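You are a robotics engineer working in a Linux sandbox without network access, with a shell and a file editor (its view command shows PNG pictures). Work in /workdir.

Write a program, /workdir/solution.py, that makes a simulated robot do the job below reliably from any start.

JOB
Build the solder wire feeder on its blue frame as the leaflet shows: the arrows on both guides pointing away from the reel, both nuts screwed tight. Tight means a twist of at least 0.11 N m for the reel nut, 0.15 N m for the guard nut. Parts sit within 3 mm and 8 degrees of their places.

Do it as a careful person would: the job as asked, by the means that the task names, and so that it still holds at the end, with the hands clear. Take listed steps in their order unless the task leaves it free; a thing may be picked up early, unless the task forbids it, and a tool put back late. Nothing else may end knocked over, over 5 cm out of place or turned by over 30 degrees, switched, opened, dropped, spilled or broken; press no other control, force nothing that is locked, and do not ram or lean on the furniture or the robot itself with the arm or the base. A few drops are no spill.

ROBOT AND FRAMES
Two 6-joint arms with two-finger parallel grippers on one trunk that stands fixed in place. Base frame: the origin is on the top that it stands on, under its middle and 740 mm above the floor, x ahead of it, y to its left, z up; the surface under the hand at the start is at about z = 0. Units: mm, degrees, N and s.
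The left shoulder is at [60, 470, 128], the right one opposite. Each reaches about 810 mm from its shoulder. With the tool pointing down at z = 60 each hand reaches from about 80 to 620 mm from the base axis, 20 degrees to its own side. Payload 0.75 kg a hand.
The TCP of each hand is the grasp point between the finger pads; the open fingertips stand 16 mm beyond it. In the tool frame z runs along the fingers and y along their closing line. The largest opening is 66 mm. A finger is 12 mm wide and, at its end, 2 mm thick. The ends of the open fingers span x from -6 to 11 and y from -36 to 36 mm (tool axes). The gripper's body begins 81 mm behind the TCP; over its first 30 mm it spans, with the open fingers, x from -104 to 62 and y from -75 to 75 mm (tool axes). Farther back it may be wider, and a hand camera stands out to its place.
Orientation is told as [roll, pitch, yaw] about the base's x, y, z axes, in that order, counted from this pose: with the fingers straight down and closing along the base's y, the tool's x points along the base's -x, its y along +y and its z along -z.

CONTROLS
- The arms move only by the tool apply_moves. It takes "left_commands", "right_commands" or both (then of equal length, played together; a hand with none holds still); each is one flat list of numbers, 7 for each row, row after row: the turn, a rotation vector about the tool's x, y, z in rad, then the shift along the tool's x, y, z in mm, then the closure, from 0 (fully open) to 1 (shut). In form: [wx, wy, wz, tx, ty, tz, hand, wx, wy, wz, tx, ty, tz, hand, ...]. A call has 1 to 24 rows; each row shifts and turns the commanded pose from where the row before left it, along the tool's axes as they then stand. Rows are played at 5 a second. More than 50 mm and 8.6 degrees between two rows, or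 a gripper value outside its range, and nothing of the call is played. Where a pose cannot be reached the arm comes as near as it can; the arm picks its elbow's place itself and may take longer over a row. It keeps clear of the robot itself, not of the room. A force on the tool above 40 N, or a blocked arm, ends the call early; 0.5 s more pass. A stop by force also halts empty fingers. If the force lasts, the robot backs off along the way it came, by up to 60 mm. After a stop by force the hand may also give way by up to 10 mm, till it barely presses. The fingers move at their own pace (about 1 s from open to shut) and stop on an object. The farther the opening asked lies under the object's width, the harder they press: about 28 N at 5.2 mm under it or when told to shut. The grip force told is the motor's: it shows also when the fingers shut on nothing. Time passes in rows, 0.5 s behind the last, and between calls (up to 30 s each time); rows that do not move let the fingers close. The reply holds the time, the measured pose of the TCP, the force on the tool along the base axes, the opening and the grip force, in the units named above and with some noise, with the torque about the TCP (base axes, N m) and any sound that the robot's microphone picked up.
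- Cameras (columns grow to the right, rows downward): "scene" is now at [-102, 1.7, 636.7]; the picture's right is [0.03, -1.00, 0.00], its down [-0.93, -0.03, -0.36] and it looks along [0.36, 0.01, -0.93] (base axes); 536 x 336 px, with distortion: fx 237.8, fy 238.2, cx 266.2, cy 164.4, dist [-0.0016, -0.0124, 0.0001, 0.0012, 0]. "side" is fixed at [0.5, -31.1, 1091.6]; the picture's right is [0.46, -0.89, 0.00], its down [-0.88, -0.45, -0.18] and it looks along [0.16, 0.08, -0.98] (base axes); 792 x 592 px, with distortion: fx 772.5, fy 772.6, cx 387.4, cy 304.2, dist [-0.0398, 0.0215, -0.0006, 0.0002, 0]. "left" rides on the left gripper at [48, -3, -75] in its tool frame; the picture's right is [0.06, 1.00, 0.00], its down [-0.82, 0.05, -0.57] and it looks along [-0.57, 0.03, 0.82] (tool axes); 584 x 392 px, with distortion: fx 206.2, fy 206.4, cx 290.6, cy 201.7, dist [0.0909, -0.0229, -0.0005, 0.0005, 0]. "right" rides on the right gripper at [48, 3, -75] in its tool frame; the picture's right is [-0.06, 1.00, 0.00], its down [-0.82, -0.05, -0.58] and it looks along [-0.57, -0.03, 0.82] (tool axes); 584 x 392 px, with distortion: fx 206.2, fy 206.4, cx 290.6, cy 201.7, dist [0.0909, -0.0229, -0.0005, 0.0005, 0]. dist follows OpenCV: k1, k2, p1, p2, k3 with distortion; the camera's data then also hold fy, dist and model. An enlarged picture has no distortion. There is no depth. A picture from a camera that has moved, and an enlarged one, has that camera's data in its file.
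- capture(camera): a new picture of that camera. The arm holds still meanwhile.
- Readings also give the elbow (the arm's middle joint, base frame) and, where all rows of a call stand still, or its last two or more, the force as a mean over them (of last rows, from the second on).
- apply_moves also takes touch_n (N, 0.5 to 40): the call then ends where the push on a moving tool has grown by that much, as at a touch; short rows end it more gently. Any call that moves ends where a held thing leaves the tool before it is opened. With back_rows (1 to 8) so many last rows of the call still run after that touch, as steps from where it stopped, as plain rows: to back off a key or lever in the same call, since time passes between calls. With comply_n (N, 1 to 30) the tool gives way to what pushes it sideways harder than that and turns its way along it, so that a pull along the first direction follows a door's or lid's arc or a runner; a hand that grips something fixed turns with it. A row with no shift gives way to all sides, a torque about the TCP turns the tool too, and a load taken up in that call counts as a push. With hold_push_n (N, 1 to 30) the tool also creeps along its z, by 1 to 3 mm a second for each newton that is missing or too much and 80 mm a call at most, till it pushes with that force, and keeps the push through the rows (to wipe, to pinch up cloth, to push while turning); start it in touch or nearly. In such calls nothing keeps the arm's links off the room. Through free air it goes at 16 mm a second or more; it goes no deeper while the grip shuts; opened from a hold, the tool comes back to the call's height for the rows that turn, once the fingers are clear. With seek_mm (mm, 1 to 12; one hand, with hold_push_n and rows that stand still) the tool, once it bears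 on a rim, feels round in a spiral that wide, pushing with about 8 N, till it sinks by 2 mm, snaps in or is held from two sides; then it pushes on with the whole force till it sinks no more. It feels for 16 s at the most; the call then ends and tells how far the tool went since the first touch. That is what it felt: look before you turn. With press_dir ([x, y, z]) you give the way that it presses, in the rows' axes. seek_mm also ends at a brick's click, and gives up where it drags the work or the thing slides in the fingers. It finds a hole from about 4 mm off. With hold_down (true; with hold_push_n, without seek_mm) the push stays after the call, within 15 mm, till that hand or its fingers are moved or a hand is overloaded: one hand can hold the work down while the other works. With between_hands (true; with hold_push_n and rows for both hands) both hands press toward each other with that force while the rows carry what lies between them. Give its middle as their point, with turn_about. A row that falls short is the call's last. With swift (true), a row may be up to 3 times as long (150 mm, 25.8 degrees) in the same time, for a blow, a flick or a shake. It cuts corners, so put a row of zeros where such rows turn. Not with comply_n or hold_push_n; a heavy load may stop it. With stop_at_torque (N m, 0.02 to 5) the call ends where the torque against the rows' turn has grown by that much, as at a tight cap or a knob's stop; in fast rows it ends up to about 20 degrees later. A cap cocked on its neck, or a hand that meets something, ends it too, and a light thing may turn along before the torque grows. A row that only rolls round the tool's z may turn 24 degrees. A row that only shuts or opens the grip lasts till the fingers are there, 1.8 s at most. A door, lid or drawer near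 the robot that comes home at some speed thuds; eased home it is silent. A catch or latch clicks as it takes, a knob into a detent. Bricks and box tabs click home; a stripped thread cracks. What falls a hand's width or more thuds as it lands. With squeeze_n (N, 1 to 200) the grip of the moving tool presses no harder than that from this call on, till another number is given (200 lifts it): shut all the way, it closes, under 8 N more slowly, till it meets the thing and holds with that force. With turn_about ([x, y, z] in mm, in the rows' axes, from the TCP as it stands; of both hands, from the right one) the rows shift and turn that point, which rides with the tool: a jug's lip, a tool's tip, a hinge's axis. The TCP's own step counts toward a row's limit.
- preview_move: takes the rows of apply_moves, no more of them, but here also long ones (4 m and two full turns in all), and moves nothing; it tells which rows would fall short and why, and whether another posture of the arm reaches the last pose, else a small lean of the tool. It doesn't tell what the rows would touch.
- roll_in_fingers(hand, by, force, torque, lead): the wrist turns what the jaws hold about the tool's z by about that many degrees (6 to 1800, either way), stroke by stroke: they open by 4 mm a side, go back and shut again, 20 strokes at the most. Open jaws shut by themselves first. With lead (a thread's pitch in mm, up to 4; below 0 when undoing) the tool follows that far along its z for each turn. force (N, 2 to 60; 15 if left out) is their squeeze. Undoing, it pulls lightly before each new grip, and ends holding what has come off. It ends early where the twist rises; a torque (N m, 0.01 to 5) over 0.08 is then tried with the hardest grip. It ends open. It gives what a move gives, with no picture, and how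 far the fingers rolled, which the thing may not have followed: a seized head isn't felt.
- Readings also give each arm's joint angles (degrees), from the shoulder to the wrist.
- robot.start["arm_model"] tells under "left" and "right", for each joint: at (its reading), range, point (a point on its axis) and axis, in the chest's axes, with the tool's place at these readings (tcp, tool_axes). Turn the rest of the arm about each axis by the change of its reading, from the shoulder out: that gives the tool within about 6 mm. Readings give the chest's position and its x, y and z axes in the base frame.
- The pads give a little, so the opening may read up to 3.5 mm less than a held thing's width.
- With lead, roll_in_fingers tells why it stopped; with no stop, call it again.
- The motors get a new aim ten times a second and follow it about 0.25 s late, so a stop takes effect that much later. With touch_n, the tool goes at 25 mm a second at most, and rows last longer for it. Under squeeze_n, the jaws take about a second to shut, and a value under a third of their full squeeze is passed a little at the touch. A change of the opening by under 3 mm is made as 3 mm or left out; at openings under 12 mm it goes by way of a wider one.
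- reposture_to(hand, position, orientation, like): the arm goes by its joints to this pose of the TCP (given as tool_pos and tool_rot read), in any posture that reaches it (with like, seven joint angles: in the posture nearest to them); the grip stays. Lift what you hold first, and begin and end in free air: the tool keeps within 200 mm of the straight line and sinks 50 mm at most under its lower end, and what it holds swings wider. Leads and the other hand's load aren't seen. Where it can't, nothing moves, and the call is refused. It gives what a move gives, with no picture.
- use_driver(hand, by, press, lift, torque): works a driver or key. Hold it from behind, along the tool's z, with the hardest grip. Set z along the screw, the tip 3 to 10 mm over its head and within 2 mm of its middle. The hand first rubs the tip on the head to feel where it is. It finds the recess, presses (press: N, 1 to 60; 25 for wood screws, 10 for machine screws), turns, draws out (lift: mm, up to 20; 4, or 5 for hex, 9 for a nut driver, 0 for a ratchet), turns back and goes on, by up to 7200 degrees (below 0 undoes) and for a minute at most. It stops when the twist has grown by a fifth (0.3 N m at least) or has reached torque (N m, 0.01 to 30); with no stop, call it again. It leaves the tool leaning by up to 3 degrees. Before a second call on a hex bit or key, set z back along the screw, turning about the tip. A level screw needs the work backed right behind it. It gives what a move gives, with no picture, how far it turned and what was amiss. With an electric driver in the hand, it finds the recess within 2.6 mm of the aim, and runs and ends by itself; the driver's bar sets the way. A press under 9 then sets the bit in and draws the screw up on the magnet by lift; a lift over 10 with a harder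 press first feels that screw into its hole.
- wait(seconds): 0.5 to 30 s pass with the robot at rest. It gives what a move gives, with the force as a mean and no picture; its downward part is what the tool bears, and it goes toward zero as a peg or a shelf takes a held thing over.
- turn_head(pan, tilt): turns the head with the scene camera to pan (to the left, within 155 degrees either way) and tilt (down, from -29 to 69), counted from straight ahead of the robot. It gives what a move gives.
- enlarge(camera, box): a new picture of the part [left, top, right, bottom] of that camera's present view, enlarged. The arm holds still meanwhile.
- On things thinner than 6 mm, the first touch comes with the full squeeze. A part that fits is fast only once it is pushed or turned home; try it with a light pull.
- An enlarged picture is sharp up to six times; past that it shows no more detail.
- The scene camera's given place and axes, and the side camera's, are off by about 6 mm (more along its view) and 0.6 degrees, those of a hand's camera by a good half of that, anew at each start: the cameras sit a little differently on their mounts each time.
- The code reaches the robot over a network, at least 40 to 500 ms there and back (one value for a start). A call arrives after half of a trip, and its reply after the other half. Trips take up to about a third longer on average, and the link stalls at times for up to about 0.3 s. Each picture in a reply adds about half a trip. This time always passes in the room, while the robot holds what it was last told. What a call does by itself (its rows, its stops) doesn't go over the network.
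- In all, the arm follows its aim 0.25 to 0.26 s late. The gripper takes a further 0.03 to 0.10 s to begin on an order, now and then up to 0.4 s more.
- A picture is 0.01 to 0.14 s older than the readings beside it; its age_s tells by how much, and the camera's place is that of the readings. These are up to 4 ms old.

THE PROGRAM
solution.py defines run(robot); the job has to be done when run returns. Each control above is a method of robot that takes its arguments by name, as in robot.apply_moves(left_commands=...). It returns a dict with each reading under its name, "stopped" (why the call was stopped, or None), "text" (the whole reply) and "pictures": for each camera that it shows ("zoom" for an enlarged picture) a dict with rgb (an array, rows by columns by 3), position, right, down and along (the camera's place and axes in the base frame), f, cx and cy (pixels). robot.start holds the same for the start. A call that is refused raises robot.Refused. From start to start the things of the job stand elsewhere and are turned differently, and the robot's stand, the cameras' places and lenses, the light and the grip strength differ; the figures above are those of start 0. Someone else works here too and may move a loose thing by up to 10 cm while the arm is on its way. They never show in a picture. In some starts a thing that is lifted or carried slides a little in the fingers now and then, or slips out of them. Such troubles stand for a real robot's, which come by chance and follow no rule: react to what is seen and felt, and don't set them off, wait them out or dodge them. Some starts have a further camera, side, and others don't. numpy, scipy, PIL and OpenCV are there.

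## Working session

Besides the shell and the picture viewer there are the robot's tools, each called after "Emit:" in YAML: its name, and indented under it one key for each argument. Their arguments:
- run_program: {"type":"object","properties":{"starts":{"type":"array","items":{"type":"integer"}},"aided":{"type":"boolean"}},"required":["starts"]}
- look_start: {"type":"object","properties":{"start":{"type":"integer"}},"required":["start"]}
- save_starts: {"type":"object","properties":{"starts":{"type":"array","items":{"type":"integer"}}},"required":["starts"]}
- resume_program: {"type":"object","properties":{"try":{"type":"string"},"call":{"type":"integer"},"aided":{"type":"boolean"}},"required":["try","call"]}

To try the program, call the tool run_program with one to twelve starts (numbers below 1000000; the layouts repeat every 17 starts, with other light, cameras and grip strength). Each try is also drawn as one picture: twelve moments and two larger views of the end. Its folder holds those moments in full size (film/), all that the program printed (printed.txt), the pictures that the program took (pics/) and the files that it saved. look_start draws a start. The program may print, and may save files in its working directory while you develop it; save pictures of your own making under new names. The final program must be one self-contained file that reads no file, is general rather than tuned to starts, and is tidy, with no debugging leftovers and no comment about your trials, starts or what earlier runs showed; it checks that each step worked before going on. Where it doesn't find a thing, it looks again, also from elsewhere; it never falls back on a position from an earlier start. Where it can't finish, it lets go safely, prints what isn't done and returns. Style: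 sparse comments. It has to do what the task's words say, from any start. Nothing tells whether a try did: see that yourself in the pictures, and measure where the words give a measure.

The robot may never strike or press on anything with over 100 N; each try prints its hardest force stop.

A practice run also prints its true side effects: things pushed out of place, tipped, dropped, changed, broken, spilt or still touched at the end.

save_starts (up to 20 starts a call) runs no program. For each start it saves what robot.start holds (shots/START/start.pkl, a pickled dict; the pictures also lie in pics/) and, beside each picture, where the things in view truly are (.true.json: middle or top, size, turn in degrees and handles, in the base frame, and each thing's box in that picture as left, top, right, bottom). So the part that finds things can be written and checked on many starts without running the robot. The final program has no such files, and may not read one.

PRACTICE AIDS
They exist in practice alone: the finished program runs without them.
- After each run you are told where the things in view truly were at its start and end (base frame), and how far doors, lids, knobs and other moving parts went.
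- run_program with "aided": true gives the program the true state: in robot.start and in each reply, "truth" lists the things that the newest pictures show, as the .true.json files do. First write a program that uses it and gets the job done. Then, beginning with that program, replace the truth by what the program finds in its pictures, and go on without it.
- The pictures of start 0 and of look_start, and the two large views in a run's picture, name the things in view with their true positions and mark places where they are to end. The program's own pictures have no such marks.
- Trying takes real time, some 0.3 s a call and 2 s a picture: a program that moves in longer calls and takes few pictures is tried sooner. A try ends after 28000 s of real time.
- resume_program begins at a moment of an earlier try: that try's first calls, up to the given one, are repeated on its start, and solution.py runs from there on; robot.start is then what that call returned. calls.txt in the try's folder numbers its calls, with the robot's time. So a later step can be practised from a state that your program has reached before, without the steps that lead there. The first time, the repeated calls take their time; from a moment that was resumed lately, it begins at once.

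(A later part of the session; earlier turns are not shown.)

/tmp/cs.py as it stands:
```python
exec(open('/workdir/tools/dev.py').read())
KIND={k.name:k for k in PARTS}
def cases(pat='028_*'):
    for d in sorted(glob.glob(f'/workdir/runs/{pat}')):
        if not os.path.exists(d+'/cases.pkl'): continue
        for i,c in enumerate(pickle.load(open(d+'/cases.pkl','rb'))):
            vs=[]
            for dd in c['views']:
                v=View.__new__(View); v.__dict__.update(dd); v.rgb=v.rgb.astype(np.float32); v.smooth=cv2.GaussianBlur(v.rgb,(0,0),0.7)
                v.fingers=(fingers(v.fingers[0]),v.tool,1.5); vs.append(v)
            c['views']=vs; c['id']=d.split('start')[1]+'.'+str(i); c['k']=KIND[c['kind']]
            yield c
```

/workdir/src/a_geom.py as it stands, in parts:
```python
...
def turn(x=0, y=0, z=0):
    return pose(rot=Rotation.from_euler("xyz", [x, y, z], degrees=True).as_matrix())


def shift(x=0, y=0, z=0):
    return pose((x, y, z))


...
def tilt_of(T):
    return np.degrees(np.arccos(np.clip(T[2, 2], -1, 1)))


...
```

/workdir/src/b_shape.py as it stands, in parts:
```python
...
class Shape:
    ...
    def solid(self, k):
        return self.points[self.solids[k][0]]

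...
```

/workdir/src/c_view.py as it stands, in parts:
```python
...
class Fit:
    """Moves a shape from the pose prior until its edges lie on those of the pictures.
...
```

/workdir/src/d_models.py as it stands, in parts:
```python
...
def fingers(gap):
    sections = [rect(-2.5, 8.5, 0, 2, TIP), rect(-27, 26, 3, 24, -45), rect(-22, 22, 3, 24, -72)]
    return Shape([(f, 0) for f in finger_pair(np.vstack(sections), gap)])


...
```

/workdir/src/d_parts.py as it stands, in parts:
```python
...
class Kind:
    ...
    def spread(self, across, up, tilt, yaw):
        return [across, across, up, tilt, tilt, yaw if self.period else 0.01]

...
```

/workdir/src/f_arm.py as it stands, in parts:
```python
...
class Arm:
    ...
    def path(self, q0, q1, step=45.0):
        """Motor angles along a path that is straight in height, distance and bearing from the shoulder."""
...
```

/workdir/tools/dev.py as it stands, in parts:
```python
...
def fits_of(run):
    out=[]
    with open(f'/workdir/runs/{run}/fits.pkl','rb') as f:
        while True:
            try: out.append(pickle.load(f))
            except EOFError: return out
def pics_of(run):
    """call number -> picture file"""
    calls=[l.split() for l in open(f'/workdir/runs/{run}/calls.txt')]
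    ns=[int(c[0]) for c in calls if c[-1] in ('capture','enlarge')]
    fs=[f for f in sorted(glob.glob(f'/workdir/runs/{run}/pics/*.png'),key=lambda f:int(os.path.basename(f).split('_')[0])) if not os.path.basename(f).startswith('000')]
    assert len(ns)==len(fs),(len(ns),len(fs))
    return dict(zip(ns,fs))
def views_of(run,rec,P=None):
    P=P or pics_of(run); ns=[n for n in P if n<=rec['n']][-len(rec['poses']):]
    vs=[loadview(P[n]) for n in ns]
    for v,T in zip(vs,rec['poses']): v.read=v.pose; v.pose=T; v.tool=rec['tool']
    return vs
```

```bash
cd /workdir; cat > /tmp/f1.py <<'E'
exec(open('/tmp/cs2.py').read())
for d in sorted(glob.glob('/workdir/runs/030_*')+glob.glob('/workdir/runs/029_*'))[int(sys.argv[1])::2]:
    run=os.path.basename(d); P=pics_of(run); recs=fits_of(run); out=[]
    for i,rec in enumerate(recs):
        if rec['tag']=='refine' and 'nut' in rec['kind'] and recs[i-1]['tag']=='refine' and recs[i-2]['tag']!='refine' and recs[i-2]['tag']!='frame':
            k=KIND[rec['kind']]; v=views_of(run,rec,P)[0]; T=rec['T'][0]
            if tilt_of(T)>15: continue
            oth=[(fingers(round(rec['gap'])),rec['tool'],1.5)]
            F=T@shift(z=2*k.shape.solid(0)[:,2].mean())@turn(x=180)
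            a,b=(Fit(k.shape,[v],X,k.spread(1,1,1,1),others=oth,reach=(2,1,.5)).score for X in (T,F))
            out.append(f"{rec['n']}{k.name[0]} {a:.2f}/{b:.2f}")
    print(run,*out,sep='  ',flush=True)
E
(python3 /tmp/f1.py 0 > /tmp/o0 2>&1 & python3 /tmp/f1.py 1 > /tmp/o1 2>&1; wait); cat /tmp/o0 /tmp/o1 | sort; cp runs/030_start64/v539_study.jpg /tmp/m.jpg
```

```text
029_start51  445g 0.61/0.30
029_start52  573g 0.60/0.28  611g 0.60/0.28
029_start53  560g 0.61/0.31  627g 0.64/0.33  882r 0.67/0.34
029_start54  667g 0.61/0.29  979r 0.79/0.47  1016r 0.58/0.33
029_start55  433g 0.64/0.33  559g 0.61/0.29  800r 0.66/0.34
029_start56
029_start57  684g 0.65/0.32  723g 0.65/0.30  760g 0.59/0.31  1036r 0.60/0.30  1093r 0.61/0.32
029_start58  431g 0.65/0.32  566g 0.65/0.30  947r 0.64/0.33  984r 0.64/0.33
029_start59  725g 0.60/0.31  799g 0.58/0.29  835g 0.60/0.30  1069r 0.60/0.30
029_start60  557g 0.57/0.29  844r 0.63/0.32
029_start61  614g 0.57/0.28  882r 0.61/0.33
029_start62  604g 0.63/0.32  916r 0.62/0.28
030_start63  553g 0.64/0.32  590g 0.69/0.35  724g 0.63/0.33  995r 0.67/0.34
030_start64  503g 0.61/0.30  546g 0.53/0.50  609g 0.52/0.50  681g 0.50/0.44  704g 0.51/0.46  803g 0.49/0.45  828g 0.50/0.47  939g 0.52/0.49
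030_start65  601g 0.62/0.31  891r 0.61/0.31
030_start66
030_start67  724g 0.61/0.29  859g 0.59/0.28  1092r 0.60/0.34  1133r 0.65/0.33
030_start68  630g 0.63/0.31  714g 0.55/0.28  1033r 0.56/0.28
030_start69  660g 0.61/0.29  978r 0.67/0.34
030_start70  576g 0.66/0.33  658g 0.59/0.29  894r 0.62/0.31
030_start71  502g 0.56/0.28  631g 0.56/0.29  956r 0.83/0.51  1049r 0.54/0.27
030_start72  506g 0.62/0.30  550g 0.62/0.32  792r 0.63/0.33
030_start73  840g 0.56/0.27  877g 0.63/0.33  1160r 0.63/0.32
030_start74  608g 0.58/0.28  643g 0.63/0.32  974r 0.65/0.34  1016r 0.62/0.35
```

View /tmp/m.jpg

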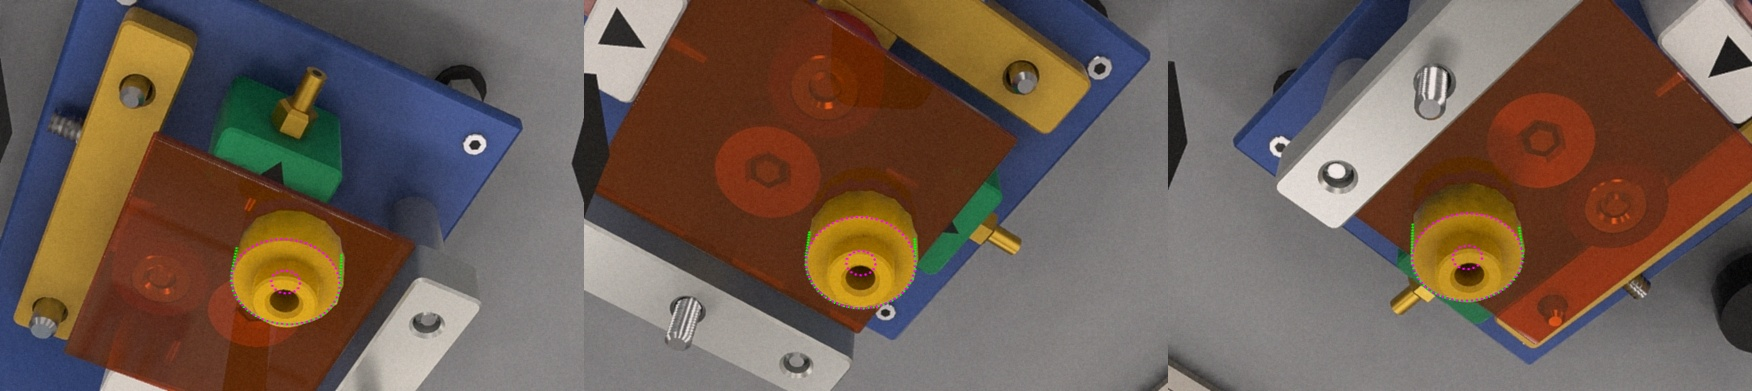

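```bash
cd /workdir; wc -l src/*; cat src/h_job.py
```

```text
    65 src/a_geom.py
    99 src/b_shape.py
   162 src/c_view.py
   100 src/d_models.py
   108 src/d_parts.py
   200 src/e_find.py
   270 src/f_arm.py
   309 src/g_room.py
   604 src/h_job.py
  1917 total


# ---------------------------------------------------------------- what the hands see

class Sight:
    """Fits things in the hands' pictures. frame is the frame's pose as last seen, tilt and all."""

    def __init__(self, room):
        self.room, self.frame = room, None

    def see_frame(self, arm, views, fresh=False, doubt=1.0):
        """Fits the frame; looks for it all over the first picture if it is not where it was."""
        view = views[0]
        hand = [view.fingers] + ([(arm.load.shape, view.tool @ arm.held, 0.8)] if arm.load else [])
        prior = self.room.frame if fresh else self.frame
        spread = np.array([6, 6, 2.5, 0.6, 0.6, 3] if fresh else [3, 3, 1, 0.3, 0.3, 2]) * doubt

        def fit(T):
            for reach in ((4 * doubt, 2), (2, 1, 0.5)):
                result = Fit(FRAME, views, T, spread, others=hand + self.room.mounted(T), reach=reach)
                T = result.pose
            return result

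        def best(fits):
            return max(fits, key=lambda f: f.score + f.weakest + 0.06 * (f is first))

        found = first = fit(prior)
        if found.weakest < (0.48 if fresh else 0.38):
            found = best([found] + [fit(prior @ shift(*step)) for step in [*ring(0, 0, 0, 4.5, 6), *ring(0, 0, 0, 9, 8)]])
        if found.weakest < 0.33:
            finds = search(BASE, Tones(view, hidden_by(view, hand)), prior[:3, 3], 140, hand)
            found = best([found] + [fit(T) for _, T in finds[:6] if abs(yaw_of(inv(prior) @ T)) < 60])
        LOG(f"frame {found.score:.2f}/{found.weakest:.2f} moved {twist(inv(prior) @ found.pose).round(1)} sd {found.spread.round(2)}")  # dev
        SHOW("frame", views, [(FRAME, found.pose, hand + self.room.mounted(found.pose))], arm)  # dev
        if found.score > 0.33 and found.weakest > (0.25 if fresh else 0.2):
            self.frame, self.room.frame = found.pose, upright(found.pose, PLATE_Z)
        elif fresh or found.score < 0.25:
            raise Unseen("the frame is not in sight")
        return found

    def see_load(self, arm):
        """Fits the held part, which may have slid or swung between the fingers; gives the picture if it is found."""
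        view = arm.zoom(apply(arm.tool @ arm.held, arm.load.shape.points), 14)
        kind, prior = arm.load, view.tool @ arm.held
        pivot = view.tool @ shift(2, 0, TIP - 3)

        def fit(T, slack):
            spread = [1.5 * slack, 0.6, 1.5 * slack, 0.8, 1.5 * slack, 1.5 if kind.period else 0.01]
            return Fit(kind.shape, [view], T, spread, pivot, [view.fingers], (2, 1, 0.4))

        steps = [(0, 0, 0)] + [(x, 0, z) for x in (-1.2, 1.2) for z in (-3, -1, 2) if not arm.sureness]
        found = best_of(fit(pivot @ shift(*step) @ inv(pivot) @ prior, 1) for step in steps)
        if found.score < max(0.9 * arm.sureness, 0.5):
            slips = [pivot @ shift(x, 0, z) @ turn(y=swing) @ inv(pivot) @ prior
                     for x in (-5, 0, 5) for z in (-3, 1, 5, 9) for swing in (-30, -15, 0, 15, 30)]
            other = fit(best_of(fit(T, 3) for T in slips).pose, 2)
            found = other if other.score > found.score + 0.03 else found
        LOG(f"held {found.score:.2f} moved {twist(inv(pivot) @ found.pose @ inv(prior) @ pivot).round(1)} sd {found.spread.round(2)} gap {arm.gap}")  # dev
        SHOW("held", [view], [(kind.shape, found.pose, [view.fingers])], arm, kind)  # dev
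        if found.score < 0.33:
            return None
        arm.held, arm.sureness = inv(view.tool) @ found.pose, found.score
        return view

    def inspect(self, arm, frame=True, fresh=False):
        """Looks at the held part and at the frame under it."""
        close = self.see_load(arm)
        if close is None:
            raise Trouble(f"the {arm.load.name} has turned in the fingers")
        if frame:
            self.see_frame(arm, [arm.look(), close], fresh)

    def see_fingers(self, arm):
        """Finds where the camera sits on the gripper, from the outline of the open fingers."""
        outline, view = finger_outline(arm.gap), arm.look()
        fit = best_of(Fit(outline, [view], view.tool, [5, 5, 5, 0.4, 0.4, 0.4], reach=(4, 2, 0.8, 0.4), start=view.tool @ shift(*step))
                      for step in itertools.product((-5, 0, 5), (-4, 4), (-5, 0, 5)))
        LOG(f"fingers {fit.score:.2f} {twist(inv(view.tool) @ fit.pose).round(2)} sd {fit.spread.round(2)}")  # dev
        if fit.score > 0.6:
            arm.mount = inv(fit.pose) @ view.pose
        return fit.score > 0.6

    def spot(self, arm, kind, expected, radius=130):
        """The pose of an upright thing in the hand's picture, near where it is expected; None if it is not there."""
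        view = arm.look()
        covers = [view.fingers] + ([] if self.room.frame is None else self.room.mounted(self.room.frame))
        finds = search(kind, Tones(view, hidden_by(view, covers)), expected[:3, 3], radius, covers)
        finds = [T for quality, T in finds if quality > 0.7 and self.room.vacant(kind, apply(upright(T, expected[2, 3]), kind.centre))]
        LOG("spot", [(T[:3, 3] - expected[:3, 3]).round() for T in finds[:1]])  # dev
        SHOW("spot", [view], [(kind.shape, T, covers) for T in finds[:1]], arm, kind)  # dev
        return kind.alike(upright(finds[0], finds[0][2, 3]), expected) if finds else None

    def refine(self, arm, kind, part, doubt, askew=False):
        """The exact pose of a part under the hand."""
        view = arm.zoom(apply(part, kind.shape.points), 8 + 2 * doubt)
        others = [view.fingers] + (self.room.known(kind) if askew else [])
        spread = kind.spread(0.7 * doubt, 0.7 * doubt, 1.5, 2) if askew else kind.spread(doubt, 0.6 * doubt, 0.3, 5 * doubt)
        starts = [part] + [shift(*step) @ part for step in ring(0, 0, 0, doubt, 6)]
        starts += [part @ turn(z=yaw) for yaw in (-20, 20) if kind.period == 60]
        fit = best_of(Fit(kind.shape, [view], part, spread, others=others, reach=(2.5, 1.2, 0.5), start=T) for T in starts)
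        LOG(f"refine {fit.score:.2f} moved {twist(inv(part) @ fit.pose).round(1)} z {fit.pose[2, 3]:.1f} sd {fit.spread.round(2)} arrow {kind.arrow(view, fit.pose):.2f}")  # dev
        SHOW("refine", [view], [(kind.shape, fit.pose, others)], arm, kind)  # dev
        if fit.score < (0.25 if askew else 0.35) or kind.arrow(view, fit.pose) < 0:
            raise Trouble(f"the {kind.name} is not where it was")
        return fit.pose

    def check(self, arm, kind):
        """The pose of a part that has been let go on its pins, relative to its seat; None if it is not there."""
        close = arm.zoom(apply(self.frame @ kind.seat, kind.shape.points), 14)
        self.room.seated.append(kind)
        try:
            self.see_frame(arm, [arm.look(), close])
        finally:
            self.room.seated.remove(kind)
        seat = self.frame @ kind.seat
        others = [close.fingers, *self.room.mounted(self.frame)]
        fits = [Fit(kind.shape, [close], seat @ shift(z=z), kind.spread(0.5, 2, 2, 3), others=others, reach=(2, 1, 0.5))
                for z in np.arange(0, kind.entry + 2, 3)]
        fit = max(fits, key=lambda f: f.score + 0.05 * (f is fits[0]))
        miss = inv(seat) @ fit.pose
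        LOG(f"check {kind.name} {fit.score:.2f} {twist(miss).round(1)} sd {fit.spread.round(2)} arrow {kind.arrow(close, fit.pose):.2f}")  # dev
        SHOW("check", [close], [(kind.shape, fit.pose, others)], arm, kind)  # dev
        return miss if fit.score > 0.35 and kind.arrow(close, fit.pose) >= 0 else None


# ---------------------------------------------------------------- the job

class Job:
    def __init__(self, robot):
        self.robot = robot
        self.arms = [Arm(robot, "left"), Arm(robot, "right")]
        self.room = Room(robot, self.arms)
        self.planner = Planner(self.room)
        self.sight = Sight(self.room)
        self.pinned = self.tight = False
        self.astray = None

    def travel(self, arm, goal):
        q = arm.joints_for(goal)
        if q is None:
            raise Trouble(f"the {arm.hand} arm can't reach")
        if not arm.follow(self.planner.route(arm, q)):
            raise Trouble(f"the {arm.hand} arm was stopped: {arm.stopped}")

    def park(self, but=None):
        for arm in self.arms:
            home = shift(arm.shoulder[0] + 170, arm.shoulder[1], 310) @ DOWN
            if arm is not but and norm(arm.miss(home)[:3]) > 40:
                self.travel(arm, home)
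                before = arm.read  # dev
                arm.reposture(arm.aim[:3, 3])
                LOG(f"parked {arm.hand} jump {twist(inv(before) @ arm.read).round(1)} drift {arm.drift.round(1)} bias {arm.bias.round(1)}")  # dev

    def calibrate(self, arm):
        """Finds the joints' offsets and the camera's mount from several views of the frame."""
        self.park(but=arm)
        sure = self.sight.see_fingers(arm)
        mount, first = arm.mount, self.room.frame
        known = any(other.calibrated for other in self.arms)
        doubts = np.r_[[2.0] * 6, [0.25 if sure else 4] * 3, [0.25] * 3, [2, 2, 0.3, 0.5] if known else [10, 10, 0.3, 2]]
        seen, x = [], np.zeros(16)

        def frame(x):
            return first @ untwist([*x[12:15], 0, 0, x[15]])

        def misfit(x):
            poses = [inv(frame(x)) @ arm.chain.forward(q + x[:6]) @ untwist(x[6:12]) @ mount @ T for q, T in seen]
            return np.concatenate([twist(T) / [0.4, 0.4, 0.6, 0.2, 0.2, 0.15] for T in poses] + [x / doubts])

        for distance, roll, aside in ((190, 0, (0, 0)), (130, 0, (30, 45)), (130, -45, (-45, 30)), (130, -110, (-20, -45)),
                                      (130, 0, (45, -35)), (125, 90, (0, 0))):
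            self.travel(arm, self.planner.vantage(arm, self.room.frame[:3, 3], distance, roll, aside))
            arm.play([arm.aim])
            view = arm.look()
            try:
                fit = self.sight.see_frame(arm, [view], True, 1.3 if seen else 3)
            except Trouble:
                continue
            seen.append((view.joints, inv(view.pose) @ fit.pose))
            x = least_squares(misfit, x, loss="soft_l1").x
            arm.offsets, arm.mount = x[:6], untwist(x[6:12]) @ mount
            self.room.frame = upright(frame(x), PLATE_Z)
        LOG("calibrated", arm.hand, len(seen), x.round(2), "rms", misfit(x)[:-16].reshape(-1, 6).std(0).round(1))  # dev
        if len(seen) < 3:
            raise Trouble(f"the {arm.hand} hand does not see the frame")
        if not known:
            self.room.correct_head(shift(*(self.room.frame - first)[:2, 3]))
        arm.calibrated = True

    def allowed(self, arm, tool):
        """Whether the robot itself lets the hand go there, and a little farther."""
        self.park(but=arm)
        out = tool[:2, 3] - arm.shoulder[:2]
        above = arm.joints_for(arm.raised(tool))
        down = None if above is None else arm.joints_for(shift(*-4 * out / norm(out), -3) @ tool, above + arm.offsets)
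        return down is not None and arm.allows(self.planner.route(arm, above) + [down])

    def choose(self, kind):
        verdicts = {}
        for carry in self.planner.carries(kind):
            for T in (carry.pick @ carry.grasp.tool, carry.put @ carry.grasp.tool):
                key = (carry.arm.hand, T.round(1).tobytes())
                if key not in verdicts:
                    verdicts[key] = self.allowed(carry.arm, T)
                if not verdicts[key]:
                    break
            else:
                LOG(f"plan {carry.arm.hand} w{carry.grasp.width} lean {tilt_of(carry.pick @ carry.grasp.tool @ DOWN):.0f}>{tilt_of(carry.put @ carry.grasp.tool @ DOWN):.0f} tilt {tilt_of(carry.pick):.0f}>{tilt_of(carry.put):.0f} cost {carry.cost:.1f} q6 {[round(carry.arm.joints_for(T @ carry.grasp.tool)[5]) for T in (carry.pick, carry.put)]}", '' if carry.final else f"to {carry.put[:2, 3].round()}")  # dev
                self.park(but=carry.arm)
                return carry
            if len(verdicts) > 60:
                break
        self.room.forget(kind)
        raise Trouble(f"no hand gets at the {kind.name}")

    def opening(self, kind, grasp, tool):
        """An opening that leaves as much room inside the fingers as outside them."""
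        room = clearance(tool, grasp.width + 4, self.room.obstacles(kind))
        return min(grasp.width + 4 + np.clip(room - 2, 0, 12), OPEN)

    @staticmethod
    def centre(arm, tool, across, up, aloft=False):
        """Corrects the pose of the open fingers round a part."""
        for _ in range(4):
            miss = arm.miss(tool)
            LOG(f"  centre {_} {miss.round(1)} F {arm.force} z {arm.tool[2, 3]:.1f}")  # dev
            if norm(miss[:2]) < across and abs(miss[2]) < up:
                break
            arm.move(tool, free=aloft or abs(miss[2]) < 3)

    @staticmethod
    def shut(arm, kind, grasp, part):
        held = inv(arm.tool) @ part
        arm.grip(0)
        LOG(f"gripped gap {arm.gap} of {grasp.width}, {arm.force}")  # dev
        if not -4 - 0.04 * grasp.width < arm.gap - grasp.width < 2:
            arm.grip(grasp.width + 12)
            raise Trouble(f"the fingers missed the {kind.name}")
        arm.load, arm.grasp, arm.sureness, arm.held_gap = kind, grasp, 0.0, arm.gap
        arm.held = shift(y=-apply(held, grasp.tool[:3, 3])[1]) @ held

    def confirm(self, kind, carry):
        """The pose of a part on the bench as the hand above it sees it, if the plan still fits that."""
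        part = self.sight.spot(carry.arm, kind, carry.pick)
        if part is None:
            self.room.forget(kind)
            raise Trouble(f"the {kind.name} is not where it was")
        self.room.loose[kind] = upright(part, 0)
        obstacles = self.room.obstacles(kind)
        before, now = (self.planner.cost(carry.arm, upright(T, 0) @ carry.grasp.tool, carry.grasp.width, obstacles) for T in (carry.pick, part))
        if norm(part[:2, 3] - carry.pick[:2, 3]) > 35 or now > before + 6:
            raise Trouble(f"the {kind.name} lies otherwise than was thought")
        return part

    def take(self, kind, carry):
        """Finds a part from above, closes in on it and grips it."""
        arm, grasp, askew = carry.arm, carry.grasp, self.astray is not None
        arm.closure = 0.0
        self.travel(arm, arm.raised(carry.pick @ grasp.tool))
        part = carry.pick if askew or carry.pick[2, 3] > 10 else self.confirm(kind, carry)
        clear = grasp.tool @ shift(z=-kind.depth(grasp.tool))
        arm.settle(arm.raised(part @ clear @ shift(z=-35), 0), 4, 6)
        part = self.sight.refine(arm, kind, part, 4, askew)
        arm.closure = 1 - self.opening(kind, grasp, part @ grasp.tool) / OPEN
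        arm.settle(part @ clear @ shift(z=-7), 1.5, 3)
        closer = self.sight.refine(arm, kind, part, 1.5, askew)
< truncated lines 278-311 >
        def goal(height):
            tool = place @ inv(arm.held)
            tool = tool if tilt_of(tool @ DOWN) < LEAN - 8 else place @ arm.grasp.tool
            return shift(z=height) @ kind.standing(tool @ arm.held) @ inv(arm.held)

        if norm((arm.tool - goal(0))[:2, 3]) > 15 or norm(arm.miss(goal(0))[3:]) > 25:
            self.travel(arm, arm.raised(goal(0)))
        arm.settle(goal(30), 5, 6)
        if self.sight.see_load(arm):
            arm.settle(goal(8), 3, 3)
        arm.sink(goal(0), press=2.5)
        LOG("put down", twist(inv(place) @ arm.tool @ arm.held).round(1), arm.force)  # dev
        part = arm.tool @ arm.held
        self.room.loose[kind] = upright(part, 0)
        if tilt_of(part) > 8 or not arm.sureness:
            self.astray = part[:2, 3]
        self.release(arm)

    def let_go(self):
        """Frees the hands: a part stays on its pins if it is on them, and else goes back on the bench."""
        for arm in self.arms:
            if arm.load is None:
                continue
            kind, part, picked = arm.load, arm.tool @ arm.held, self.room.loose[arm.load]
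            arm.grasp = arm.grasp._replace(tool=inv(arm.held))
            if self.on_pins(kind, inv(self.room.frame @ kind.seat) @ part):
                self.pinned = True
                self.release(arm)
            elif norm((part - picked)[:3, 3]) < 35 and abs(picked[2, 3]) + tilt_of(picked) < 5:
                self.put_down(arm, upright(part, 0))
            else:
                places = self.planner.settings(kind, arm, arm.grasp, self.room.obstacles(kind))
                self.put_down(arm, places[0][1] if places else picked)

    @staticmethod
    def on_pins(kind, miss):
        return norm(miss[:2, 3]) < 4 and miss[2, 3] < kind.entry - 2.5

    def seat(self, arm, seat):
        """Brings the held part over its pins and down on them."""
        kind, sight = arm.load, self.sight

        def goal(height):
            return sight.frame @ shift(z=height) @ seat @ inv(arm.held)

        def miss():
            return twist(inv(sight.frame @ seat) @ arm.tool @ arm.held)

        sight.frame = self.room.frame
        self.travel(arm, arm.raised(goal(kind.entry + 22)))
        planned = self.planner.cost(arm, goal(0), arm.grasp.width, self.room.obstacles(kind), kind.entry + 12)
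        sight.inspect(arm, fresh=True)
        if self.planner.cost(arm, goal(0), arm.grasp.width, self.room.obstacles(kind), kind.entry + 12) > max(planned, 25) + 25:
            raise Trouble(f"the {kind.name} needs another grip")
        if arm.miss(goal(kind.entry + 22))[2] < -10:
            arm.settle(arm.raised(goal(kind.entry + 22), 0), 4, 5)
            sight.inspect(arm, fresh=True)
        for attempt, aside in enumerate([np.zeros(3)] * 3 + [*ring(0, 0, 0, 1.2, 5)[[0, 2, 4, 1, 3]]]):
            arm.settle(goal(kind.entry + 8), 2, 2.5)
            sight.inspect(arm)
            arm.settle(shift(*aside) @ goal(kind.entry + 3), 0.7, 2.5, 7)
            arm.sink(shift(*aside) @ goal(kind.entry - 5.5), 5.5, 2)
            LOG(f"in {miss().round(1)} F {arm.force}")  # dev
            sight.inspect(arm, frame=False)
            if miss()[2] < kind.entry - 2.5 and norm(miss()[:2]) < 2.5:
                for step in (6,) if kind.torque else (6, 10):
                    arm.sink(goal(0), step, step - 3)
                    LOG(f"down {miss().round(1)} F {arm.force}")  # dev
                    if miss()[2] < 1:
                        break
                sight.inspect(arm)
                LOG("seat", miss().round(1))  # dev
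                deep = kind.entry - 2.5 if kind.torque else kind.entry - 4.5 if attempt else 4
                if miss()[2] < deep and norm(miss()[:2]) < 2.5:
                    return
            arm.move(goal(kind.entry + 5), 10, free=False)
        raise Trouble(f"the {kind.name} does not go on")

    def sweep(self, arm, kind):
        """The clear range of the wrist's roll round the present one, growing as a nut is tightened."""
        obstacles = self.room.obstacles(kind)
        for least in (2, -3, -8):
            ends = []
            for way in (-10, 10):
                joints = [np.r_[arm.q[:5], -arm.side * roll] for roll in np.arange(arm.rolled + way, 16 * way, way)]
                clear = [clearance(arm.chain.forward(q + arm.offsets), arm.gap + 12, obstacles) > least for q in joints]
                count = (clear + [False]).index(False)
                while count and not arm.allows(joints[:count]):
                    count = max(count - 2, 0)
                ends.append(arm.rolled + count * way)
            LOG("sweep", np.round(ends), round(arm.rolled))  # dev
            if ends[1] - ends[0] > 75:
                return ends
        raise Trouble(f"there is no room to turn the {kind.name}")

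    def regrip(self, arm, kind, roll):
        """Lets go of a nut, turns the wrist back to that roll and grips the nut again, well centred."""
        grasp, nut, arm.load = arm.grasp, arm.tool @ arm.held, None
        arm.relax()
        arm.grip(grasp.width + 12)
        self.centre(arm, nut @ inv(arm.held), 2.5, 3, True)
        arm.roll(roll - arm.rolled)
        nut = self.sight.refine(arm, kind, kind.alike(nut, arm.tool @ DOWN), 1.5)
        LOG("nut", twist(inv(self.sight.frame @ kind.seat) @ nut).round(1))  # dev
        dragged = shift(*(nut - self.sight.frame @ kind.seat)[:2, 3])
        if norm(dragged[:2, 3]) > 2:
            self.sight.frame, self.room.frame = dragged @ self.sight.frame, dragged @ self.room.frame
        self.centre(arm, nut @ grasp.tool, 1.0, 2, True)
        self.shut(arm, kind, grasp, nut)

    def screw(self, arm, kind):
        """Runs a nut down its stud in strokes of the wrist; then turns on slowly, till the twist is well over its measure."""
        start, end = self.sweep(arm, kind)
        margins, snug, turned = [0.07, 0.07, 0.05, 0.03, 0.02], False, 0.0
        while turned < 4000 and margins:
            arm.move(shift(z=-3) @ arm.tool, free=False)
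            first = arm.rolled
            LOG(f"  pressed {arm.tool[:3, 3].round(1)} F {arm.force} bias {arm.bias.round(2)}")  # dev
            if snug:
                arm.roll(47.9, 2, stop_at_torque=kind.torque + margins[0])
                LOG(f"tighten {margins[0]} {first:.0f} {arm.rolled:.0f} Tz {arm.torque} F {arm.force} gap {arm.gap}")  # dev
                if "torque" in (arm.stopped or ""):
                    arm.roll(24, 3)
                    LOG(f"extra {arm.rolled:.0f} Tz {arm.torque} F {arm.force} gap {arm.gap}")  # dev
                    return
                snug = False
            else:
                snug = not arm.roll(end - first, 13, stop_at_torque=0.1)
                LOG(f"stroke {first:.0f} {arm.rolled:.0f} {arm.tool[:3, 3].round(1)} Tz {arm.torque} F {arm.force} gap {arm.gap}")  # dev
                margins = margins[1:] if snug and arm.rolled - first < 30 else margins
            turned += max(arm.rolled - first, 80)
            self.regrip(arm, kind, start)
        raise Trouble(f"the {kind.name} does not get tight")

    def looker(self, point):
        """The arm that is best placed to look at a point; the other gets out of its way."""
        arm = min(self.arms, key=lambda arm: abs(norm(arm.shoulder[:2] - point[:2]) - 330))
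        arm.closure = 0.0
        self.park(but=arm)
        return arm

    def lookouts(self, first):
        """Takes a hand over one spot of the bench after another."""
        spots = np.array([first, *itertools.product((110, 330), (-330, -110, 110, 330))], float)
        for spot in spots[np.argsort(norm(spots - first))]:
            arm = self.looker(spot)
            self.travel(arm, self.planner.vantage(arm, [*spot, 0], 210, 0))
            yield arm, spot

    def find_frame(self):
        """Looks for the frame with the hands' cameras, beginning where it was last seen."""
        last = self.room.frame
        for arm, spot in self.lookouts(np.array([250, 0]) if last is None else last[:2, 3]):
            T = self.sight.spot(arm, BASE, shift(*spot, PLATE_Z), 190)
            if T is not None and self.room.on_bench(T[:2, 3]) and (last is None or abs(yaw_of(inv(last) @ T)) < 90):
                self.room.frame = self.sight.frame = upright(T, PLATE_Z)
                return

    def study(self, kind, point):
        """Looks at a point from three sides; gives the quality and pose of the part, whichever way up it may lie there."""
        arm, views = self.looker(point), []
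        for roll in (-110, 0, 110):
            self.travel(arm, self.planner.vantage(arm, point, 120, roll, slant=0.6))
            arm.play([arm.aim])
            views.append(arm.zoom(ring(*point, kind.size), 40))
        quality, T = tumbled(kind, views, point, self.room.known(kind), self.room.headroom)
        LOG(f"study {point.round()} {quality:.2f} at {apply(T, kind.centre).round()} tilt {tilt_of(T):.0f}")  # dev
        SHOW("study", views, [(kind.shape, T, self.room.known(kind))], arm, kind)  # dev
        if kind.reversible and tilt_of(T) > 90:
            T = T @ shift(z=kind.height) @ turn(x=180)
        return quality * self.room.vacant(kind, apply(T, kind.centre)), T

    def leads(self, kind, last):
        """Points where a part may lie, seen first with the head's camera and then with the hands'."""
        yield from self.room.glimpses(kind, self.room.overview, last)[:3]
        for arm, spot in self.lookouts(last):
            yield from [point for point in self.room.glimpses(kind, arm.look(), last) if norm(point[:2] - spot) < 230][:3]

    def hunt(self, kind):
        """Finds a part that may lie anywhere."""
        last = next((T[:2, 3] for other, T in self.room.absent[::-1] if other is kind), np.array([250.0, 0]))
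        finds, tried = [(0.5, None)], []
        for point in self.leads(kind, last if self.astray is None else self.astray):
            if all(norm(point - other) > 25 for other in tried):
                tried.append(point)
                quality, T = self.study(kind, point)
                if 0.35 < quality < 0.9 and norm(apply(T, kind.centre) - point) > 30:
                    quality, T = self.study(kind, apply(T, kind.centre))
                finds.append((quality, T))
                if quality > 0.65:
                    break
        T = max(finds, key=lambda find: find[0])[1]
        if T is None:
            raise Missing(f"the {kind.name} is nowhere in sight")
        standing = tilt_of(T) < 8 and T[2, 3] < 8
        self.astray = None if standing else T[:2, 3]
        return upright(T, 0) if standing else T

    def examine(self, kind):
        """Looks at a part's seat, also from elsewhere if need be; gives its pose relative to the seat, or None."""
        seat = (self.room.frame @ kind.seat)[:3, 3]
        arm = min(self.arms, key=lambda arm: norm(arm.tool[:3, 3] - seat))
        found = None
        for roll in (None, 60, -60):
            if roll is not None or norm(arm.tool[:3, 3] - seat) > 140:
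                arm.closure = 0.0
                self.park(but=arm)
                self.travel(arm, self.planner.vantage(arm, seat, 110, roll or 0))
            miss = self.sight.check(arm, kind)
            if miss is not None and miss[2, 3] < 3:
                return miss
            found = found if miss is None else miss
        return found

    def locate(self, kind):
        """Notes where a part is; gives its pose relative to its seat if it is on its pins."""
        miss = self.examine(kind) if self.pinned else None
        if miss is None:
            self.pinned = False
            self.park()
            self.room.survey()
            if self.astray is not None or kind not in self.room.loose:
                self.room.loose[kind] = self.hunt(kind)
                off = inv(self.room.frame @ kind.seat) @ self.room.loose[kind]
                miss = self.examine(kind) if norm(off[:2, 3]) < 12 and tilt_of(off) < 15 else None
        if miss is not None:
            self.room.loose[kind], self.astray = self.room.frame @ kind.seat @ miss, None
        return miss

    def advance(self, kind):
        """Does the next thing that a part needs; True once it is seen to be fitted."""
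        miss = self.locate(kind)
        if miss is not None and miss[2, 3] < 3 and (self.tight or not kind.torque):
            return True
        carry = self.choose(kind)
        arm = carry.arm
        self.take(kind, carry)
        if not (kind.torque and miss is not None and self.on_pins(kind, miss)):
            self.pinned = False
            self.lift(arm)
            if not carry.final:
                self.put_down(arm, carry.put)
                return False
            self.seat(arm, inv(self.room.frame) @ carry.put)
        self.pinned, self.tight = True, False
        if kind.torque:
            self.screw(arm, kind)
            self.tight = True
        self.release(arm)
        return False

    def fit_part(self, kind):
        self.pinned = self.tight = False
        troubles, unseen = 0, False
        for _ in range(20):
            try:
                self.let_go()
                if unseen:
                    self.find_frame()
                    unseen = False
                if self.advance(kind):
                    del self.room.loose[kind]
                    self.room.seated.append(kind)
                    return
            except Missing:
                raise
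            except (Trouble, self.robot.Refused) as trouble:
                print(f"Trying again: {trouble}")
                LOG("TROUBLE", trouble)  # dev
                troubles, unseen = troubles + 1, isinstance(trouble, Unseen)
                if troubles == 8:
                    break
                if isinstance(trouble, Slip):
                    self.astray = trouble.place
                elif troubles > 1 and kind in self.room.loose:
                    self.astray = self.room.loose[kind][:2, 3]
        raise Trouble(f"the {kind.name} could not be fitted")

    def build(self):
        for arm in self.arms:
            arm.reposture(arm.read[:3, 3] + [-20, 30 * arm.side, 25])
        self.park()
        self.room.survey()
        if self.room.frame is None:
            self.find_frame()
        if self.room.frame is None:
            raise Missing("the frame is nowhere in sight")
        for arm in sorted(self.arms, key=lambda arm: norm(arm.shoulder - self.room.frame[:3, 3])):
            self.calibrate(arm)
        for kind in PARTS:
            LOG("=====", kind.name)  # dev
            self.fit_part(kind)


def run(robot):
    robot = TAP(robot)  # dev
    job = Job(robot)
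    for step in (job.build, job.let_go, job.park):
        try:
            step()
        except (Trouble, robot.Refused) as trouble:
            print(f"Stopped: {trouble}")
    left = [kind.name for kind in PARTS if kind not in job.room.seated]
    print("Not done: " + ", ".join(left) if left else "The feeder is built.")
```

```bash
cd /workdir; cat src/e_find.py; cat /tmp/f1.py
```

```text
# ---------------------------------------------------------------- finding things

def band(x, low, high, soft):
    return np.clip(np.minimum(x - low, high - x) / soft + 0.5, 0, 1)


class Tones:
    """Hue, chroma and local brightness of a picture, balanced on the grey bench."""

    def __init__(self, view, hidden=None):
        self.view = view
        self.clear = np.ones(view.rgb.shape[:2], np.float32) if hidden is None else 1 - hidden.astype(np.float32)
        log = np.log(view.smooth + 10)
        light = log.mean(-1)
        tint = log - light[..., None]
        grey = (norm(tint) < 0.25) & (light > np.log(60)) & (self.clear > 0)
        if grey.sum() < 100:
            grey[:] = True
        log = log - np.median(tint[grey], axis=0)
        red, yellow = log[..., 0] - log[..., 1], log[..., 1] - log[..., 2]
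        self.hue, self.chroma = np.degrees(np.arctan2(yellow, red)), np.hypot(red, yellow)
        bench = np.median(light[grey])
        filled = np.where((self.clear > 0) & (self.chroma < 0.3) & (light > bench - 0.5), light, bench)
        self.span = int(np.clip(55 * view.f[0] / view.pose[2, 3], 10, 120))
        self.light = light - cv2.medianBlur((filled * 45).astype(np.uint8), 2 * self.span + 1) / np.float32(45)

    def tinted(self, hue, width, low, high=9):
        return band(wrap(self.hue - hue), -width, width, 8) * band(self.chroma, low, high, 0.4 * low)

    def dark(self):
        return band(self.light, -9, -0.5, 0.3) * band(self.chroma, -1, 0.3, 0.1)

    def blue(self):
        return self.tinted(-118, 22, 0.25)

    def bright(self):
        """Paler than the bench, or than the frame's plate where that lies all round."""
        plate = cv2.morphologyEx(self.blue().astype(np.float32), cv2.MORPH_CLOSE, np.ones((self.span, self.span)), borderValue=0)
        return band(self.light + 0.6 * plate, 0.12, 9, 0.16) * band(self.chroma, -1, 0.25, 0.1)


def flatten(view, image, z, centre, half, cell):
    """The picture laid on the level plane at z: a square map with x along its columns and y along its rows."""
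    steps = np.arange(-half, half + 1) * cell
    x, y = np.meshgrid(centre[0] + steps, centre[1] + steps)
    uv = view.pixels(np.stack([x, y, np.full_like(x, z)], -1))
    return view.sample(image.astype(np.float32), uv) * view.inside(uv)


def stencil(kind, T, eye, z, half, cell):
    """The outline of the coloured patches, as flatten would show it, and a rim round it."""
    inner = np.zeros((2 * half + 1,) * 2, np.uint8)
    for patch in kind.patches:
        X = apply(T, patch)
        flat = (eye + (X - eye) * ((z - eye[2]) / (X[:, 2:] - eye[2])) - apply(T, kind.middle))[:, :2] / cell + half
        cv2.fillConvexPoly(inner, cv2.convexHull((flat * 16).astype(np.int32)), 1, shift=4)
    rim = cv2.dilate(inner, np.ones((3, 3), np.uint8), iterations=int(6 / cell)) - inner
    return inner.astype(np.float32), rim.astype(np.float32)


def blobs(key, sigma):
    """The strength, row and column of each patch of about that size in a map, the strongest first."""
    response = cv2.GaussianBlur(key, (0, 0), sigma) - cv2.GaussianBlur(key, (0, 0), 2 * sigma)
    peaks = np.argwhere((response >= cv2.dilate(response, np.ones((int(2 * sigma) + 3,) * 2))) & (response > 0.05))
    return sorted(((response[row, col], row, col) for row, col in peaks), reverse=True)


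def search(kind, tones, centre, radius, others=(), allowed=lambda p: True):
    """The thing's likely poses within radius of centre and at its height, as (quality, pose), the best first."""
    view, cell = tones.view, 1.5 if kind.size < 100 else 3.0
    z, eye = centre[2] + kind.face, view.pose[:3, 3]
    half, play = int((kind.size + 12) / cell) + 6, int((0.5 * kind.size + 8) / cell)
    whole = int(radius / cell) + half + play
    clear = flatten(view, tones.clear, z, centre, whole, cell)
    key = flatten(view, kind.key(tones), z, centre, whole, cell) * clear
    peaks = [(row, col, centre[:2] + (np.array([col, row]) - whole) * cell) for _, row, col in blobs(key, kind.blob / cell)]
    matches = []
    for row, col, p in [peak for peak in peaks if norm(peak[2] - centre[:2]) < radius and allowed(peak[2])][:16]:
        window = np.s_[row - half - play:row + half + play + 1, col - half - play:col + half + play + 1]
        middle = shift(*p, centre[2])
        tries = []
        for yaw in range(0, kind.period, 6 if kind.size > 30 else 12) if kind.period > 60 else [0]:
            T = middle @ turn(z=yaw) @ shift(*-kind.middle)
            inner, rim = (cv2.matchTemplate(key[window], m, cv2.TM_CCORR)
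                          / np.maximum(cv2.matchTemplate(clear[window], m, cv2.TM_CCORR), 0.6 * m.sum())
                          for m in stencil(kind, T, eye, z, half, cell))
            _, match, _, at = cv2.minMaxLoc(inner - rim)
            tries.append((match, shift(*(np.array(at) - play) * cell) @ T))
        matches += [t for k, t in enumerate(tries) if t[0] >= max(tries[k - 1][0], tries[(k + 1) % len(tries)][0], 0.15)]

    def rated(match, T):
        T = shift(z=centre[2] - T[2, 3]) @ T
        fit = Fit(kind.shape, [view], T, kind.spread(8, 5, 1, 12), others=others, reach=(4, 2, 1))
        shown = view.inside(view.pixels(apply(fit.pose, kind.shape.skin))).mean()
        return (fit.score * (0.5 + 0.5 * shown) + 0.4 * match + kind.arrow(view, fit.pose)) * (fit.count > 20), fit.pose, match

    turns = {60: [0, 15, 30, 45], 180: [0, 180]}.get(kind.period, [0])
    found = [rated(m, T @ turn(z=yaw)) for m, T in sorted(matches, key=lambda m: -m[0])[:10] for yaw in turns]
    for steps in (ring(0, 0, 0, 16, 4) if kind.size > 45 else [], ring(0, 0, 0, 4, 6)):
        for _, T, match in sorted(found, key=lambda f: -f[0])[:2]:
            found += [rated(match, T @ shift(*step)) for step in steps]
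    return [f[:2] for f in sorted(found, key=lambda f: -f[0])]


def find_leaflet(view):
    """The pose of the leaflet's lower edge: where a wide stretch of fine print begins."""
    grey = np.log(view.smooth.mean(-1) + 10)
    lines = cv2.morphologyEx(grey, cv2.MORPH_BLACKHAT, np.ones((7, 7), np.uint8)) > 0.12
    half, cell, centre = 110, 4.0, np.array([450.0, 0.0])
    busy = flatten(view, cv2.GaussianBlur(cv2.dilate(lines.astype(np.float32), np.ones((5, 5))), (0, 0), 2), 0, centre, half, cell)
    best = (0, None)
    for yaw in range(-24, 25, 2):
        turned = cv2.warpAffine(busy, cv2.getRotationMatrix2D((half, half), yaw, 1), busy.shape)
        across = cv2.blur(turned, (1, 105))
        edge = np.roll(cv2.blur(across, (3, 1)), -1, 1) - np.roll(cv2.blur(across, (9, 1)), 5, 1)
        deep = np.roll(cv2.blur(across, (31, 1)), -15, 1)
        _, merit, _, at = cv2.minMaxLoc((edge * deep)[:, 40:-40])
        if merit > best[0]:
            best = (merit, shift(*centre) @ turn(z=yaw) @ shift((at[0] + 40 - half) * cell, (at[1] - half) * cell))
    return best


# ---------------------------------------------------------------- parts that have tumbled

def attitudes(kind):
    """Turns some 15 degrees apart that stand for all the ways a part can lie."""
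    angles = [(bearing, tilt, spin) for tilt in range(0, 91 if kind.reversible else 181, 15)
              for bearing in np.linspace(0, 360, int(24 * np.sin(np.radians(tilt))) + 1, endpoint=False)
              for spin in range(0, 360 if kind.period > 60 else kind.period + 1, 15)]
    return Rotation.from_euler("ZYZ", angles, degrees=True)


class Stain:
    """Where a part's colour shows in a picture; less so on known things of the same colour."""

    def __init__(self, kind, view, known):
        self.kind, self.view = kind, view
        tones = Tones(view, view.fingers and hidden_by(view, [view.fingers]))
        self.key = (kind.key(tones) * tones.clear).astype(np.float32)
        for shape, T, _ in known:
            covered = hidden_by(view, [(shape, T, 2.5)]) > 0
            if covered.any() and self.key[covered].mean() > 0.25:
                self.key[covered] *= 0.4
        self.small = cv2.resize(self.key, None, fx=0.25, fy=0.25, interpolation=cv2.INTER_AREA)

    def at(self, X, blur):
        scale = self.view.f[0] / norm(self.view.pose[:3, 3] - X.mean((0, 1)))
        return self.view.sample(cv2.GaussianBlur(self.key, (0, 0), blur * scale), self.view.pixels(X))

    def overlap(self, T):
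        """How much better the colour fills the part's outline than a rim round it."""
        inner = np.zeros(self.small.shape, np.uint8)
        uv = ((self.view.pixels(apply(T, self.kind.body.points)) - 1.5) * 4).astype(np.int32)
        for index, _ in self.kind.body.solids:
            cv2.fillConvexPoly(inner, cv2.convexHull(uv[index]), 1, shift=4)
        rim = cv2.dilate(inner, np.ones((7, 7), np.uint8)) - inner
        return cv2.mean(self.small, inner)[0] - cv2.mean(self.small, rim)[0]


def tumbled(kind, views, point, known, headroom):
    """The quality and pose of a part that lies any way up near point, from views from several sides."""
    stains = {view: Stain(kind, view, known) for view in views}
    steps = np.linspace(-1, 1, 31) * (kind.size + 22)
    grid = point + np.stack(np.meshgrid(steps, steps, steps), -1).reshape(31, -1, 3)
    hull, core = (np.prod([0.1 + stain.at(grid, blur) for stain in stains.values()], axis=0) for blur in (2, kind.blob))
    core = grid.reshape(-1, 3)[(core / (1 + (norm(grid - point) / 60) ** 2)).argmax()]
    weights = hull ** 2 * (norm(grid - core) < 1.5 * kind.size)
    centre = np.average(grid.reshape(-1, 3), axis=0, weights=weights.ravel())

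    def overlap(T):
        return np.mean([stain.overlap(T) for stain in stains.values()])

    def shifted(T):
        for step in (4, 4, 2):
            T = max((shift(*d) @ T for d in step * np.vstack([np.zeros(3), np.eye(3), -np.eye(3)])), key=overlap)
        return T

    def rated(T, tilt=8):
        for reach in ((5, 2.5), (2.5, 1.2)):
            T = Fit(kind.shape, views, T, kind.spread(4, 4, tilt, 8), T @ shift(*kind.centre), known, reach, lambda v: stains[v].key).pose
        own = [Fit(kind.shape, [view], T, kind.spread(1, 1, 0.7, 0.7), others=known, reach=(3, 1.5, 0.7)) for view in views]
        merits = [fit.score + 1.5 * kind.arrow(view, fit.pose) + 0.4 * stains[view].overlap(T) for view, fit in zip(views, own)]
        shown = np.array([fit.count for fit in own])
        return merits @ shown / (shown.sum() + 30) + 0.05 * min(headroom(apply(T, kind.body.skin)) + 2, 0), T

    turns = attitudes(kind)
    poses = [pose(centre, R) @ shift(*-kind.centre) for R in turns.as_matrix()]
    merits = np.array([overlap(T) for T in poses])
    fits = [rated(shift(*centre + step - kind.centre), 0.5) for step in ring(0, 0, 0, 3, 3)]
    while len(fits) < 33 and merits.max() > -1:
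        k = merits.argmax()
        apart = (turns * turns[k].inv()).magnitude() if kind.period > 60 else norm(turns.apply([0, 0, 1]) - poses[k][:3, 2])
        merits[apart < 0.4] = -1
        fits.append(rated(shifted(poses[k])))
    best = max(fits, key=lambda f: f[0])[1] @ shift(*kind.centre)
    flips = itertools.product(range(0, 360, 90), (0, 180), (0, 180))
    fits += [rated(shifted(best @ turn(*angles) @ shift(*-kind.centre))) for angles in flips]
    return max(fits, key=lambda f: f[0])
exec(open('/tmp/cs2.py').read())
for d in sorted(glob.glob('/workdir/runs/030_*')+glob.glob('/workdir/runs/029_*'))[int(sys.argv[1])::2]:
    run=os.path.basename(d); P=pics_of(run); recs=fits_of(run); out=[]
    for i,rec in enumerate(recs):
        if rec['tag']=='refine' and 'nut' in rec['kind'] and recs[i-1]['tag']=='refine' and recs[i-2]['tag']!='refine' and recs[i-2]['tag']!='frame':
            k=KIND[rec['kind']]; v=views_of(run,rec,P)[0]; T=rec['T'][0]
            if tilt_of(T)>15: continue
            oth=[(fingers(round(rec['gap'])),rec['tool'],1.5)]
            F=T@shift(z=2*k.shape.solid(0)[:,2].mean())@turn(x=180)
            a,b=(Fit(k.shape,[v],X,k.spread(1,1,1,1),others=oth,reach=(2,1,.5)).score for X in (T,F))
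            out.append(f"{rec['n']}{k.name[0]} {a:.2f}/{b:.2f}")
    print(run,*out,sep='  ',flush=True)
```

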